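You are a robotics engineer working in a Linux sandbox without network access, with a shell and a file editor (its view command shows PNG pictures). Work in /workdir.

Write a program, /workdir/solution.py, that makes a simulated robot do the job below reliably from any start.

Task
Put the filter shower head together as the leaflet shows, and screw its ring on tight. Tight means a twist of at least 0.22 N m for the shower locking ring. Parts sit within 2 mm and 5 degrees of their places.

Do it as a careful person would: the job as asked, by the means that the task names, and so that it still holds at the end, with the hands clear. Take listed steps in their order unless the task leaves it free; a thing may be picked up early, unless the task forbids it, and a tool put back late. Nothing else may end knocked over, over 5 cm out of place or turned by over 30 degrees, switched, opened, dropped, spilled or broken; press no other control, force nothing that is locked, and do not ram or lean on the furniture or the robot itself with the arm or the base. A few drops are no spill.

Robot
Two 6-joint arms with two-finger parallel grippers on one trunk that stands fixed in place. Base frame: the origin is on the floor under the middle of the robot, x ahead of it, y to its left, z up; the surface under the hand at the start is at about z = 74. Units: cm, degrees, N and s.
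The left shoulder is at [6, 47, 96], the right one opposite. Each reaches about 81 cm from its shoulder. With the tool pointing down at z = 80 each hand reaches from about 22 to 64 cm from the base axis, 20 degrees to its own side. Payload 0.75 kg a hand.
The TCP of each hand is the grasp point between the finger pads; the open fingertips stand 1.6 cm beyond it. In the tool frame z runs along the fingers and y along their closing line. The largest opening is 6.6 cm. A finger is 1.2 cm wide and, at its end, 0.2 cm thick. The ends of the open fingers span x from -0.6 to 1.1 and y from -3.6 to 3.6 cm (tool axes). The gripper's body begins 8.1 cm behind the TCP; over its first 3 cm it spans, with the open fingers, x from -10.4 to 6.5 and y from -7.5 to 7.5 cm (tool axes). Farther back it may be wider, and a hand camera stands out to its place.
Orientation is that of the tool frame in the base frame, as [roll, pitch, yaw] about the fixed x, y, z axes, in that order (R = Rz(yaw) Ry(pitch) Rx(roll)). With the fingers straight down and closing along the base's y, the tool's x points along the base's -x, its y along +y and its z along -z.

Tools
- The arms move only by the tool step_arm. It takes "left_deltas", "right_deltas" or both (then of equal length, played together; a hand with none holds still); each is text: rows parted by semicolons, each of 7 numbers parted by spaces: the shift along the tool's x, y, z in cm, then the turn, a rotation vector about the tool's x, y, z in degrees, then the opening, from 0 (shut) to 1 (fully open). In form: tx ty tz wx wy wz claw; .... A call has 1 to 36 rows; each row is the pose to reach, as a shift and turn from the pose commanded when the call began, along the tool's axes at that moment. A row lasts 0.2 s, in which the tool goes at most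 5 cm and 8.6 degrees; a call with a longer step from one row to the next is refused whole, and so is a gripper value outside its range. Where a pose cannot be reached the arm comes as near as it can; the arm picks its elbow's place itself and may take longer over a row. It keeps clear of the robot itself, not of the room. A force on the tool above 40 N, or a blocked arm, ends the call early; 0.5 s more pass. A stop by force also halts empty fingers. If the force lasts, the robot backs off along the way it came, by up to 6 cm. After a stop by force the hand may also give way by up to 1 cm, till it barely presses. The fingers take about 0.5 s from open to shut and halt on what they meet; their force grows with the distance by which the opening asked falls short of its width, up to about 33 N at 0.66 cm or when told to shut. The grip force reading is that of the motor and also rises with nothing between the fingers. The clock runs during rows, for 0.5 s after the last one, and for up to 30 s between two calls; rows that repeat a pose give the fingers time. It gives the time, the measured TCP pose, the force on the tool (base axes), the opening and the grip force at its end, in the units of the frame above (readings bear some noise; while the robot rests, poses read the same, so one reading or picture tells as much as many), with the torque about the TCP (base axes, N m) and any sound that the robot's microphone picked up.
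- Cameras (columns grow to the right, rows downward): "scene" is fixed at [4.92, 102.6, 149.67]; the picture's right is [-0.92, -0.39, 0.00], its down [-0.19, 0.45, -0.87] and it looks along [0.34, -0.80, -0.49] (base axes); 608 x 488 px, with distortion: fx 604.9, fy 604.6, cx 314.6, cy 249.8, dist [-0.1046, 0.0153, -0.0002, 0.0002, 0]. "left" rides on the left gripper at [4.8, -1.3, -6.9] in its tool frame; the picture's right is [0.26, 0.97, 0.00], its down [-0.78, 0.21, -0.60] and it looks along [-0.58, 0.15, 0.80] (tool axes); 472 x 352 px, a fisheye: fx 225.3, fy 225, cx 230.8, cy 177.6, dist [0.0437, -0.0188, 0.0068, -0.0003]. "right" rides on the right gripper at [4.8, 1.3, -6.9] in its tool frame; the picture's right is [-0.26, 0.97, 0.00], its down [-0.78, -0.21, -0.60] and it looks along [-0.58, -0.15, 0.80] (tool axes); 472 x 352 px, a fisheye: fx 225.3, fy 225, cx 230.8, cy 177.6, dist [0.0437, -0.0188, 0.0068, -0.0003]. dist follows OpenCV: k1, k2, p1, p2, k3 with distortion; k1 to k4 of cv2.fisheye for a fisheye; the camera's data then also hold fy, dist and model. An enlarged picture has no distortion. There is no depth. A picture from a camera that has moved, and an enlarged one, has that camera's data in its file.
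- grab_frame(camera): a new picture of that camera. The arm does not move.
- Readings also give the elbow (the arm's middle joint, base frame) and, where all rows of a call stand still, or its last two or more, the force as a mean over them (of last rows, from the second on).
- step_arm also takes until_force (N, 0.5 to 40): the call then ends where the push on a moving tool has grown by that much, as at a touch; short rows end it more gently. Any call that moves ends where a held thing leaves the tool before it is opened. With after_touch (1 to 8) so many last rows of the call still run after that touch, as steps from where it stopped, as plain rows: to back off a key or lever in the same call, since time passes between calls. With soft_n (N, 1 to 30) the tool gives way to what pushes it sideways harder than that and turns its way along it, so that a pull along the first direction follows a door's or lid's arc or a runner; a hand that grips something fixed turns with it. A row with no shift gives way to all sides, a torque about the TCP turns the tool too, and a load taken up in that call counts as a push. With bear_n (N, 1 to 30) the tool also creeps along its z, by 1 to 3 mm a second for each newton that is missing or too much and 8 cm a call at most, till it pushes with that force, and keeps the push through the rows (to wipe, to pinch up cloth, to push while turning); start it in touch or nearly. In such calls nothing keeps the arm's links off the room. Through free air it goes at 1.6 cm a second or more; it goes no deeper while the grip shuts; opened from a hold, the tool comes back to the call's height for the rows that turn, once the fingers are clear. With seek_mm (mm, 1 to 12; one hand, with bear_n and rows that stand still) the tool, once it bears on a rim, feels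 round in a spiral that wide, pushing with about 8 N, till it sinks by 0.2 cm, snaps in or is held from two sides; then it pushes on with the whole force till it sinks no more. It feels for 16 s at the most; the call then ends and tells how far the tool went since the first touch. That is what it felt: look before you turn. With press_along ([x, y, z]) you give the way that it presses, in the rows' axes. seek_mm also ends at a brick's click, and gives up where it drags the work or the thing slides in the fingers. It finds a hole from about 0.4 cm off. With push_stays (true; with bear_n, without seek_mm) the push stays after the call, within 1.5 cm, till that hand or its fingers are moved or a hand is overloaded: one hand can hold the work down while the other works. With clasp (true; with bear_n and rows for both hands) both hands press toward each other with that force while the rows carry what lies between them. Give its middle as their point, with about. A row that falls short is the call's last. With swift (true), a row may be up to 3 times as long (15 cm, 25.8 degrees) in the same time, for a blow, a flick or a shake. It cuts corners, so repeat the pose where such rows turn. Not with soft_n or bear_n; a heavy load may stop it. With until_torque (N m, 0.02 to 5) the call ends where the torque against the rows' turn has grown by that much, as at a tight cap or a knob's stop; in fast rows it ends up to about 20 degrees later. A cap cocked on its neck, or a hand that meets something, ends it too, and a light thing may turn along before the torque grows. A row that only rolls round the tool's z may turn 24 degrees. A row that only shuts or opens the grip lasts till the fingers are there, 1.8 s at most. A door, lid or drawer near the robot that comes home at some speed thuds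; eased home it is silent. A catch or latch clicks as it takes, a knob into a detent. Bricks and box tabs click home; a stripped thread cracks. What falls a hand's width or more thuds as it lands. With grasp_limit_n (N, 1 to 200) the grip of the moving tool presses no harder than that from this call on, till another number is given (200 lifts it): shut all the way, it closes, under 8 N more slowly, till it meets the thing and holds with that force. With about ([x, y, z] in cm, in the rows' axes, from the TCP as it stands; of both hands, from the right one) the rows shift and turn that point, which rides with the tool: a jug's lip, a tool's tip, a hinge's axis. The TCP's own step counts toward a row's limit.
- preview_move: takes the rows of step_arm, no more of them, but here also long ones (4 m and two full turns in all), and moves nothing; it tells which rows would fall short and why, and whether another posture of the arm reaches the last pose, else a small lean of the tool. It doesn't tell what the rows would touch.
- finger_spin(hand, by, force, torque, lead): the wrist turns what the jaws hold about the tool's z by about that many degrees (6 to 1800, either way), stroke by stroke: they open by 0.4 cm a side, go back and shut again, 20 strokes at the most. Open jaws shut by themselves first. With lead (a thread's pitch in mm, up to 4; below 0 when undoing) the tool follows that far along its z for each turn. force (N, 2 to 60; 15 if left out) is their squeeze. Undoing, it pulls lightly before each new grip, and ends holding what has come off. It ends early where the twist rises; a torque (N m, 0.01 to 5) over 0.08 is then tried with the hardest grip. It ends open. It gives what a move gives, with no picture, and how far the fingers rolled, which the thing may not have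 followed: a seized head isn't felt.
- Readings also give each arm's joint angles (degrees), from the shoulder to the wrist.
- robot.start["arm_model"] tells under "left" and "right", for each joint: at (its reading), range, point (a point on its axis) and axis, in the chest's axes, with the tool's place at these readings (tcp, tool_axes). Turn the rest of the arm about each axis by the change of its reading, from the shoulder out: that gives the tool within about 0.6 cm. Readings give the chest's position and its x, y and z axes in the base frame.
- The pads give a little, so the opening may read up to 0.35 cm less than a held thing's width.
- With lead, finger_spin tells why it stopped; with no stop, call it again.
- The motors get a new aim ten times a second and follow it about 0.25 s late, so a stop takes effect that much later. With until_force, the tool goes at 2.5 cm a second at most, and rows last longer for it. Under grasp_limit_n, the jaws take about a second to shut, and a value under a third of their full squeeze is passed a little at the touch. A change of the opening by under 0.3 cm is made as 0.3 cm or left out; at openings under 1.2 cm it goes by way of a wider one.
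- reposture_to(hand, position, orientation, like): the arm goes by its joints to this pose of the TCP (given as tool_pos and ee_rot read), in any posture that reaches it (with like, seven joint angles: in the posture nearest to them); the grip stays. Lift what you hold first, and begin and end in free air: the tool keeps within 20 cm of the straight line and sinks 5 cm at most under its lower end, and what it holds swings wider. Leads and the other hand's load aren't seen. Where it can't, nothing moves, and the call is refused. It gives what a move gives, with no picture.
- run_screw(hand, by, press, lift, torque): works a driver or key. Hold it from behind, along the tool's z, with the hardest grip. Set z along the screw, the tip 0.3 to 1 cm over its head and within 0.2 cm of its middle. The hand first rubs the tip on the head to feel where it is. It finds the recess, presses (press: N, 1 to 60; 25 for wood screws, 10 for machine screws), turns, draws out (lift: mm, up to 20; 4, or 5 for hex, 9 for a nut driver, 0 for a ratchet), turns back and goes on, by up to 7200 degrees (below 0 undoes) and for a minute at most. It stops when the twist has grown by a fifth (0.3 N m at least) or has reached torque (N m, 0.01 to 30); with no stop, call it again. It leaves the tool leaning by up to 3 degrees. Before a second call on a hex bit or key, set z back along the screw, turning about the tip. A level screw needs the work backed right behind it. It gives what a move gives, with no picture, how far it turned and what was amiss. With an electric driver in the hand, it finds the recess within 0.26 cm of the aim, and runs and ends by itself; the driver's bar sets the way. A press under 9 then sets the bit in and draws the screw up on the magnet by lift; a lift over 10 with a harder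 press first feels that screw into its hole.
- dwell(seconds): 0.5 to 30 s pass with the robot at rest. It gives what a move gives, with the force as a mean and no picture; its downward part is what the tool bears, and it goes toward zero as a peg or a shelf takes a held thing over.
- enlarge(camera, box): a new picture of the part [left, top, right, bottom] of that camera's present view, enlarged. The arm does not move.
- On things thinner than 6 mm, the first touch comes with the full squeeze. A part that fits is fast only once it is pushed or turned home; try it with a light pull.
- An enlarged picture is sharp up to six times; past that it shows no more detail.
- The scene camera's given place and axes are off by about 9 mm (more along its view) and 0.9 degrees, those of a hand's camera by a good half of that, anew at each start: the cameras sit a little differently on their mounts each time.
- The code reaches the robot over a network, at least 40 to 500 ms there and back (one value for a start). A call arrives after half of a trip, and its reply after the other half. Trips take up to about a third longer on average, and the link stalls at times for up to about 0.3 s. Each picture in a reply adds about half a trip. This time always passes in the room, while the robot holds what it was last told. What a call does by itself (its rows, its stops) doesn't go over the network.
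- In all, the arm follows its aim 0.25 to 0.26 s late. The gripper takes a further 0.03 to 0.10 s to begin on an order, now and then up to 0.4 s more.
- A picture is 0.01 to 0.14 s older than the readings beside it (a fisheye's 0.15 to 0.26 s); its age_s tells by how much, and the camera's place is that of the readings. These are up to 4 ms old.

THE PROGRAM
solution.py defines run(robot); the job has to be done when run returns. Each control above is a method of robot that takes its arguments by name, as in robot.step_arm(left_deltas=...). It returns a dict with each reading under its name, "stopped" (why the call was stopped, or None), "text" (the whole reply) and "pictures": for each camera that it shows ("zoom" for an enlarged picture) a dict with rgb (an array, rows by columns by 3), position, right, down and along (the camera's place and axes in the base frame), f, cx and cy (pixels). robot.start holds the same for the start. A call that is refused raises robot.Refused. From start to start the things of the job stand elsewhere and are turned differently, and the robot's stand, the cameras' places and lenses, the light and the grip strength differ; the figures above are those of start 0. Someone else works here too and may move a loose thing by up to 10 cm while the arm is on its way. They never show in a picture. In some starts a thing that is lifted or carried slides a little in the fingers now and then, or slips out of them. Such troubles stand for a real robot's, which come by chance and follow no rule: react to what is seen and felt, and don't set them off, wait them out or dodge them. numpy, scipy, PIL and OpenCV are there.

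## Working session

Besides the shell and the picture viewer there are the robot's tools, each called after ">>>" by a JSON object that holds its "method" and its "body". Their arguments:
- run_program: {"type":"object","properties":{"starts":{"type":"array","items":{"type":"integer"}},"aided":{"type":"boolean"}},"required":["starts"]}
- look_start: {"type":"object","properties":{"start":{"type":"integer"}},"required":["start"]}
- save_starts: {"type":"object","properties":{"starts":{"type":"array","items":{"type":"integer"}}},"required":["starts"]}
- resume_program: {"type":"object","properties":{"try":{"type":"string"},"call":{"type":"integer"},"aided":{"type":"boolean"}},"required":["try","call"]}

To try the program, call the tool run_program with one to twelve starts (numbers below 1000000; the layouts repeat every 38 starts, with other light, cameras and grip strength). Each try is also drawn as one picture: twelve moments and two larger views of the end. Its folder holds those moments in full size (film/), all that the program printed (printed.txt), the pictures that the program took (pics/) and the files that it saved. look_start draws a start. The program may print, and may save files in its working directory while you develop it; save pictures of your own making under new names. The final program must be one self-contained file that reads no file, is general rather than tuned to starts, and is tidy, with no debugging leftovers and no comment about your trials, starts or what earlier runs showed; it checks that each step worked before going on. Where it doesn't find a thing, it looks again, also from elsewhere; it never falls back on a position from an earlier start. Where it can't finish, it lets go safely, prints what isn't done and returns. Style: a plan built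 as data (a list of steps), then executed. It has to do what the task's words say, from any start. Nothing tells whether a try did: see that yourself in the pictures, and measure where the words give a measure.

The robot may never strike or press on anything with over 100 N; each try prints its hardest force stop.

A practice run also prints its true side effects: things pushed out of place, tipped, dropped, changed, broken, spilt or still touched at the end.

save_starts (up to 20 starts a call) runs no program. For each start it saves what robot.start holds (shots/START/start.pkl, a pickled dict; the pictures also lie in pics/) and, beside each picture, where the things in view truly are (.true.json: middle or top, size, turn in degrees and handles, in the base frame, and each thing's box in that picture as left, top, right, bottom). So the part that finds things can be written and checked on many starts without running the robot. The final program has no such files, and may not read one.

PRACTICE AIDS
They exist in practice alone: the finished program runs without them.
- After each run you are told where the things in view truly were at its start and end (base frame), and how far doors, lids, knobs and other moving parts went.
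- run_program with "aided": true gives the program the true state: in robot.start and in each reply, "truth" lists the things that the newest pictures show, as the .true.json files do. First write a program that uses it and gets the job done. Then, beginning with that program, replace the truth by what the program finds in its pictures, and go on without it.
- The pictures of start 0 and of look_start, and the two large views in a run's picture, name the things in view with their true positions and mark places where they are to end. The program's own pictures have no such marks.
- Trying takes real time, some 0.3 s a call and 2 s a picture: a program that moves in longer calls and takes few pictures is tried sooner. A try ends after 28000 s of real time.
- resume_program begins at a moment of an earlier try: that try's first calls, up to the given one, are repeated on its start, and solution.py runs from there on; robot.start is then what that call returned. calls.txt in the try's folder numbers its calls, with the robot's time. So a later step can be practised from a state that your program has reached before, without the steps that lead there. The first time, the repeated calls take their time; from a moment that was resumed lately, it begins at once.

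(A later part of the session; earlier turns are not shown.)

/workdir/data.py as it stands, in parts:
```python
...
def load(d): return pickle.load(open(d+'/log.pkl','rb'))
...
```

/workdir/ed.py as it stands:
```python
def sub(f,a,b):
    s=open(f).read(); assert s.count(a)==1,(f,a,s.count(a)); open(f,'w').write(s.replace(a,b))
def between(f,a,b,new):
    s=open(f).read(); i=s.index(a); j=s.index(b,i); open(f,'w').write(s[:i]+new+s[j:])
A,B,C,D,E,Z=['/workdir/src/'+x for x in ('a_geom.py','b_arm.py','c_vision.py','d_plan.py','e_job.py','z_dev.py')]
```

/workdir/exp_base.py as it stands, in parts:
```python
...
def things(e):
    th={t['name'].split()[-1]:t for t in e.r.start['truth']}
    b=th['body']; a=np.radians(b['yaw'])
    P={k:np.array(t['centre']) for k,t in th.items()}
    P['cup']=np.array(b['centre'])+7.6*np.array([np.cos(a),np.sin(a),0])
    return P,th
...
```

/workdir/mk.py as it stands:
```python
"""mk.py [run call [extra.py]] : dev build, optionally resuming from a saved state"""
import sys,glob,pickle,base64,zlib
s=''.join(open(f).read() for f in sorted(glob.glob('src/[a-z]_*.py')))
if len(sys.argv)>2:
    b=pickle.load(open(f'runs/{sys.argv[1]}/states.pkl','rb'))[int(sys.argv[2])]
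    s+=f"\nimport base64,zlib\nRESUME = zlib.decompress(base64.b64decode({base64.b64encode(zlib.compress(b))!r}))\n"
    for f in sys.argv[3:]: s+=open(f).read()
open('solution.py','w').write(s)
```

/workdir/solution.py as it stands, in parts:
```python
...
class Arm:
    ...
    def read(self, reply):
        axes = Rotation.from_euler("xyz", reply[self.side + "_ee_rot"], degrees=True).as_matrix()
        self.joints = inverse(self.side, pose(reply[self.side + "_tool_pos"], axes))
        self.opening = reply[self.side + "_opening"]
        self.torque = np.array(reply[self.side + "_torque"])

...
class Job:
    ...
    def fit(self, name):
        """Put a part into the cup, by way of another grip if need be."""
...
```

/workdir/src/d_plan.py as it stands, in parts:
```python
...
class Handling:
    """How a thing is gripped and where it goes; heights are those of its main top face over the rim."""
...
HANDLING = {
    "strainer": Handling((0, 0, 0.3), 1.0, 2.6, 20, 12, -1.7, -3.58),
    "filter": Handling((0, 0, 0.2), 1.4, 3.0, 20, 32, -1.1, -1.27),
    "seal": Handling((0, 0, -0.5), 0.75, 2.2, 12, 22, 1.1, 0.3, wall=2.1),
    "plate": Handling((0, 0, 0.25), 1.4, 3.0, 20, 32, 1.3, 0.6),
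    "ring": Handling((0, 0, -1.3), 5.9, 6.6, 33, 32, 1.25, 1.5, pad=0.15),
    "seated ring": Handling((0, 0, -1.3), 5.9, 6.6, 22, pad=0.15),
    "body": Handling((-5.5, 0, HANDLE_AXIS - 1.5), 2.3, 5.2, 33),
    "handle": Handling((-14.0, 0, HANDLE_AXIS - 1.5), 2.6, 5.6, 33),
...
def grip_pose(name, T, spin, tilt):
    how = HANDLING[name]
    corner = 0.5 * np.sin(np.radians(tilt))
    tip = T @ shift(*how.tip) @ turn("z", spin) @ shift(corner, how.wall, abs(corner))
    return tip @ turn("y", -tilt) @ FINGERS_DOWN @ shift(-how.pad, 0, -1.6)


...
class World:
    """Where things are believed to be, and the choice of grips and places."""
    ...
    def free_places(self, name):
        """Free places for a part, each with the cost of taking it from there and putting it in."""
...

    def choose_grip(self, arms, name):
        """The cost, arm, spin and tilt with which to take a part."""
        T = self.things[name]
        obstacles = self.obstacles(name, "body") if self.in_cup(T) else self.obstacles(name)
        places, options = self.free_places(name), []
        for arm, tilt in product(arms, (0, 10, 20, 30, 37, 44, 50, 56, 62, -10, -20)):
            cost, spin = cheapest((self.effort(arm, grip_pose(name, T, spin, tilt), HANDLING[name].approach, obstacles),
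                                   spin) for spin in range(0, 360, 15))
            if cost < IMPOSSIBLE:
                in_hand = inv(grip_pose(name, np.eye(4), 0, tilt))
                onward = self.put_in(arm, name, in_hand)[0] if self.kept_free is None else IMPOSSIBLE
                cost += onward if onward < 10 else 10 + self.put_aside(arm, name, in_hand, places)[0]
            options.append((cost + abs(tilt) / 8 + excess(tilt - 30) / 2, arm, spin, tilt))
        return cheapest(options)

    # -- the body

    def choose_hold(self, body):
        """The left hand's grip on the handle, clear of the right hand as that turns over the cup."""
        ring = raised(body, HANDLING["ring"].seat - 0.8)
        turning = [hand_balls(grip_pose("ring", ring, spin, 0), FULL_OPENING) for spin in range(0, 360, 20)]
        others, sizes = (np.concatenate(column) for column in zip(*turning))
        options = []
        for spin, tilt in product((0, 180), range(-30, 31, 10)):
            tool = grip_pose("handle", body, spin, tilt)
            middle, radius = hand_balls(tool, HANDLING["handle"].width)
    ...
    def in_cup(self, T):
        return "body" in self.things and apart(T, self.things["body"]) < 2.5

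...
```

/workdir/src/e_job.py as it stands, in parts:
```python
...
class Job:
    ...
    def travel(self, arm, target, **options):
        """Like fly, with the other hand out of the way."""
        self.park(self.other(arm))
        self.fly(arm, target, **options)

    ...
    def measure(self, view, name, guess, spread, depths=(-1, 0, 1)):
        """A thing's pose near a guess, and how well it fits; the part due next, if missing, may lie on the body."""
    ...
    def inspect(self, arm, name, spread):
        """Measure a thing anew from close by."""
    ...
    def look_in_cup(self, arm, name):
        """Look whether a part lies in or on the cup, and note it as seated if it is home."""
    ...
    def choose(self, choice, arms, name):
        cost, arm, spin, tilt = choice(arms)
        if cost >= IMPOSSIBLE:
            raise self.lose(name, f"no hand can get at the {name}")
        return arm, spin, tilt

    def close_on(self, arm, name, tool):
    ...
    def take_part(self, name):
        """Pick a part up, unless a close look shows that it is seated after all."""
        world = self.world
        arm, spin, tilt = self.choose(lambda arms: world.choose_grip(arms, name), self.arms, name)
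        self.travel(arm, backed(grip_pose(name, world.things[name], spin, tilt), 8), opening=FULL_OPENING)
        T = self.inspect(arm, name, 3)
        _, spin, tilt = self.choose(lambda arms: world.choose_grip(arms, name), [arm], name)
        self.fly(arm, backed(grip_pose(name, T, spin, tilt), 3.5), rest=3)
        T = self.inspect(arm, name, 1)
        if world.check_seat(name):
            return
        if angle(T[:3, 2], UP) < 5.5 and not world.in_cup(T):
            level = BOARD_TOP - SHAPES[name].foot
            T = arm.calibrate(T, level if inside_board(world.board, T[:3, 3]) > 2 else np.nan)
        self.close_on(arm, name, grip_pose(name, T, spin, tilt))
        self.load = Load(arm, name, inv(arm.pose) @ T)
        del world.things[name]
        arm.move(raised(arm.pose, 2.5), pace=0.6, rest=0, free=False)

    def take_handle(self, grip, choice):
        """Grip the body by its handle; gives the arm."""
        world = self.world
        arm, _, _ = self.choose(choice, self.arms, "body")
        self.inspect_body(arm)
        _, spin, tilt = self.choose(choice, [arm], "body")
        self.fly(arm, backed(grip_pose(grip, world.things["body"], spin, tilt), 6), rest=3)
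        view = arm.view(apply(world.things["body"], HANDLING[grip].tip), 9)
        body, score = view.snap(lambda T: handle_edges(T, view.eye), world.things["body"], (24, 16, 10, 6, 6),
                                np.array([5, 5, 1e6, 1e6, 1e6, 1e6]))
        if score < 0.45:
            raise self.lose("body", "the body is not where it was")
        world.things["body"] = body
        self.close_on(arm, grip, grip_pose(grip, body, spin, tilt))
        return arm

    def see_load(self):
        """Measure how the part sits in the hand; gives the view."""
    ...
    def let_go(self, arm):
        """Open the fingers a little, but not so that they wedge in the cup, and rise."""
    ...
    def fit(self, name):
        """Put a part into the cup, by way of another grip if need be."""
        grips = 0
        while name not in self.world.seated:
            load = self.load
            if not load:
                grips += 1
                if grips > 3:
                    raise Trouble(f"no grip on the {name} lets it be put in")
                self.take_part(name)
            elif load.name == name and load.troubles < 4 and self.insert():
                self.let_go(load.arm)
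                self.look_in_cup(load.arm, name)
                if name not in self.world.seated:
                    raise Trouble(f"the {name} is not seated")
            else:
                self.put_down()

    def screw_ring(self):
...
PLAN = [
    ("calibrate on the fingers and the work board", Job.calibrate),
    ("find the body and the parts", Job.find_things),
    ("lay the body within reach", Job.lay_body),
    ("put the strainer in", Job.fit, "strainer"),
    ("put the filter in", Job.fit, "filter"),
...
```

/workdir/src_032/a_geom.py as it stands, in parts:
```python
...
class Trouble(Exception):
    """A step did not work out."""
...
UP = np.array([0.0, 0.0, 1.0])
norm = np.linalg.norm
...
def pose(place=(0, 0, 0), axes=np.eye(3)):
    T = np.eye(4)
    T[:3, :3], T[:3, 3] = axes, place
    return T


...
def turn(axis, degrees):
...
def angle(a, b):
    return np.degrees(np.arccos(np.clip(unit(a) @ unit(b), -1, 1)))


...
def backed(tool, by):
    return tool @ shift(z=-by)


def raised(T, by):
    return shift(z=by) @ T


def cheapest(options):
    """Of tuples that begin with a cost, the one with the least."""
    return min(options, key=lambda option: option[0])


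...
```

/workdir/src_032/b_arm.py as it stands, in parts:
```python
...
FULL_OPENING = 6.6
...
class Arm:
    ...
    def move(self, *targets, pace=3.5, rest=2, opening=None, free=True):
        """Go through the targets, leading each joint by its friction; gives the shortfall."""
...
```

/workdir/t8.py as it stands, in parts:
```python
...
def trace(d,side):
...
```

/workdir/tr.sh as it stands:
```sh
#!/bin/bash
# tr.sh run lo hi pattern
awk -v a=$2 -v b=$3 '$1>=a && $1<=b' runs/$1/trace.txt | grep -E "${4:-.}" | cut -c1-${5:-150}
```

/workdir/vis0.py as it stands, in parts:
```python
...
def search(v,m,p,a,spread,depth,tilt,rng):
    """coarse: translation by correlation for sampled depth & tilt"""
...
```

View /workdir/pics/m.png

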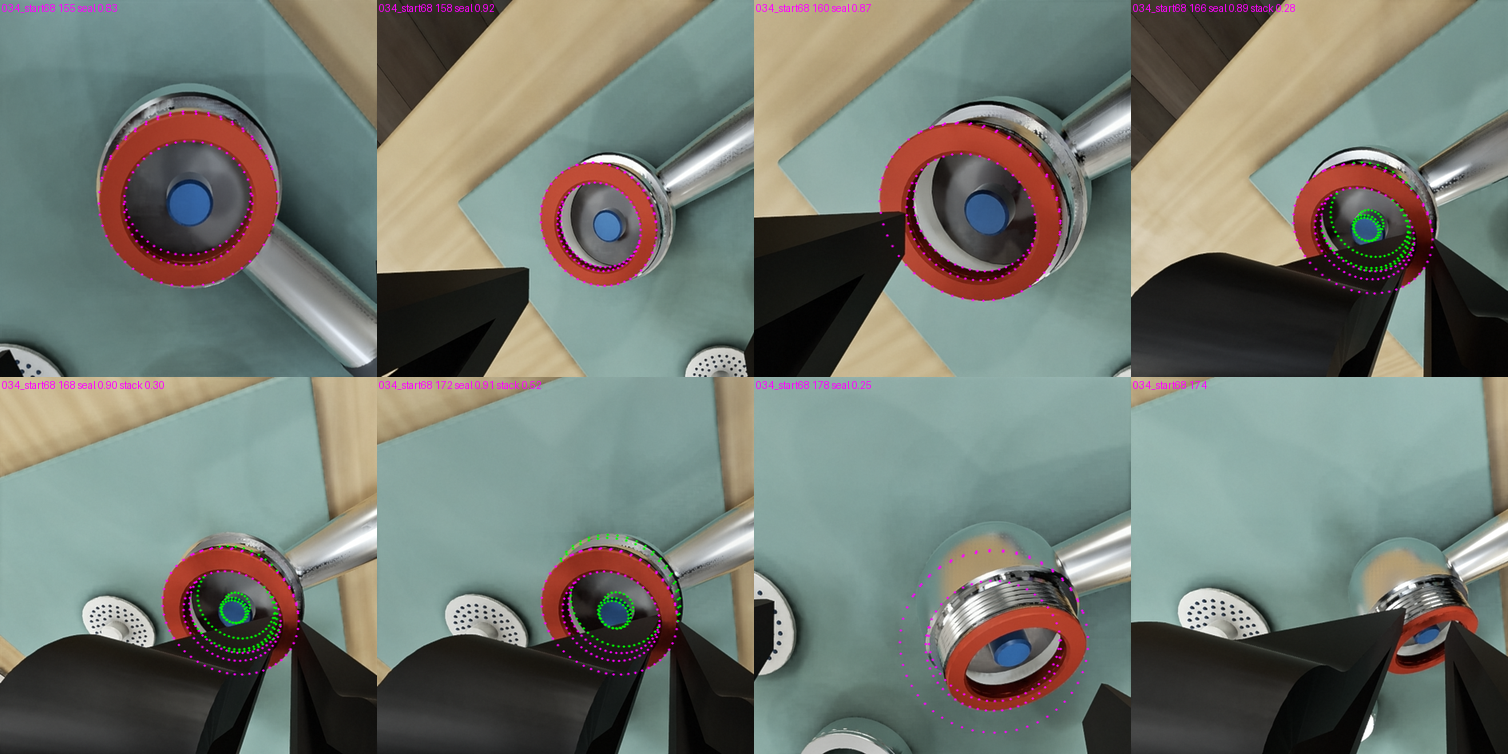

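```bash
cd /workdir && cat > e10.py <<'EOF'
from ed import *
sub(D,'''    def choose_grip(self, arms, name):
        """The cost, arm, spin and tilt with which to take a part."""
        T = self.things[name]
        obstacles = self.obstacles(name, "body") if self.in_cup(T) else self.obstacles(name)
        places, options = self.free_places(name), []
        for arm, tilt in product(arms, (0, 10, 20, 30, 37, 44, 50, 56, 62, -10, -20)):
            cost, spin = cheapest((self.effort(arm, grip_pose(name, T, spin, tilt), HANDLING[name].approach, obstacles),
                                   spin) for spin in range(0, 360, 15))
''','''    def choose_grip(self, arms, name):
        """The cost, arm, spin and tilt with which to take a part; on the cup, its wall is pinched where it is high."""
        how, T = HANDLING[name], self.things[name]
        obstacles = self.obstacles(name, "body") if self.in_cup(T) else self.obstacles(name)
        places, options = self.free_places(name), []

        def effort(arm, spin, tilt):
            low = how.wall * (norm(T[2, :2]) - (T @ turn("z", spin))[2, 1]) if self.in_cup(T) else 0
            return self.effort(arm, grip_pose(name, T, spin, tilt), how.approach, obstacles) + 30 * low

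        for arm, tilt in product(arms, (0, 10, 20, 30, 37, 44, 50, 56, 62, -10, -20)):
            cost, spin = cheapest((effort(arm, spin, tilt), spin) for spin in range(0, 360, 15))
''')
sub(E,'''        del world.things[name]
        arm.move(raised(arm.pose, 2.5), pace=0.6, rest=0, free=False)
''','''        del world.things[name]
        gripped = arm.pose
        arm.move(raised(gripped, 2.5), pace=0.6, rest=3 * world.in_cup(T), free=False)
        if world.in_cup(T) and not self.cup_stays():
            arm.move(gripped, pace=0.5, rest=3, free=False)
            world.things[name] = T
            self.let_go(arm)
            raise Trouble(f"the body may be coming up with the {name}")

    def cup_stays(self):
        """Whether the cup shows in its place, below a part that has just been lifted from it."""
        cup = self.world.things["body"]
        with suppress(Trouble):
            seen, score = self.measure(self.see_load(), "body", raised(cup, 1), 1, (-1.5, -0.75, 0, 0.75, 1.5))
            return score > 0.3 and seen[2, 3] < cup[2, 3] + 0.9
        return False
''')
EOF
python3 e10.py && python3 - <<'EOF'
import pickle
print(sorted(pickle.load(open('/workdir/runs/034_start68/states.pkl','rb'))))
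EOF
cat > xs8.py <<'EOF'

_src_choose = World.choose_grip
_n = []
def _choose(w, arms, name):
    _n.append(1)
    if len(_n) <= 2: return (0, w.left, 45, 0)
    return _src_choose(w, arms, name)
World.choose_grip = _choose
del PLAN[6:]
EOF
python3 mk.py 034_start68 156 xs8.py; awk 'length>120' src/[a-y]*.py; python3 -c "import solution"
```

```text
[0, 8, 17, 59, 86, 126, 156, 181, 245, 320, 396, 468, 542, 618, 689]
```

>>> {"method": "resume_program", "body": {"try": "034_start68", "call": 156, "aided": true}}

```text
start 68: the program ran to its end; ended at 465 s after 227 calls; force stops 0; side effects: shower body on the floor; shower strainer on the floor; shower filter on the floor; picture: runs/035_start68/film.png
truly, at the start (base frame, cm): hand shower body middle [43.6, 22.0, 77.5], turned -31.0 degrees; mesh strainer middle [33.6, -9.0, 76.1], turned -12.0 degrees; bead filter middle [60.1, -2.6, 76.4], turned -177.0 degrees; shower seal middle [43.6, -13.2, 74.4], turned 121.0 degrees; spray plate middle [48.6, -1.1, 76.1], turned -7.0 degrees; shower locking ring middle [38.7, 4.0, 76.2], turned -92.0 degrees; green work board middle [45.4, 11.3, 74.6], turned -92.0 degrees; shower head leaflet middle [73.4, 9.0, 87.3], turned -89.0 degrees
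truly, at the end (base frame, cm): hand shower body middle [10.5, 59.1, 2.2], turned -56.0 degrees; mesh strainer middle [-2.6, 26.4, 2.0], turned -115.0 degrees; shower seal middle [37.3, 1.6, 75.6], turned 91.0 degrees; spray plate middle [48.6, -1.1, 76.1], turned -7.0 degrees; shower locking ring middle [45.2, 7.4, 76.2], turned -92.0 degrees; green work board middle [45.4, 11.3, 74.6], turned -92.0 degrees
Could not put the seal in: the body is not where it was
Could not find the body and the parts: not found: body
Could not find the body and the parts: not found: body
Could not find the body and the parts: not found: body
Could not find the body and the parts: not found: body
Could not find the body and the parts: not found: body
Could not find the body and the parts: not found: body
Could not find the body and the parts: not found: body
Could not find the body and the parts: not found: body
Not done: the seal is not in place; the plate is not in place; the ring is not in place; the ring is not tight
```

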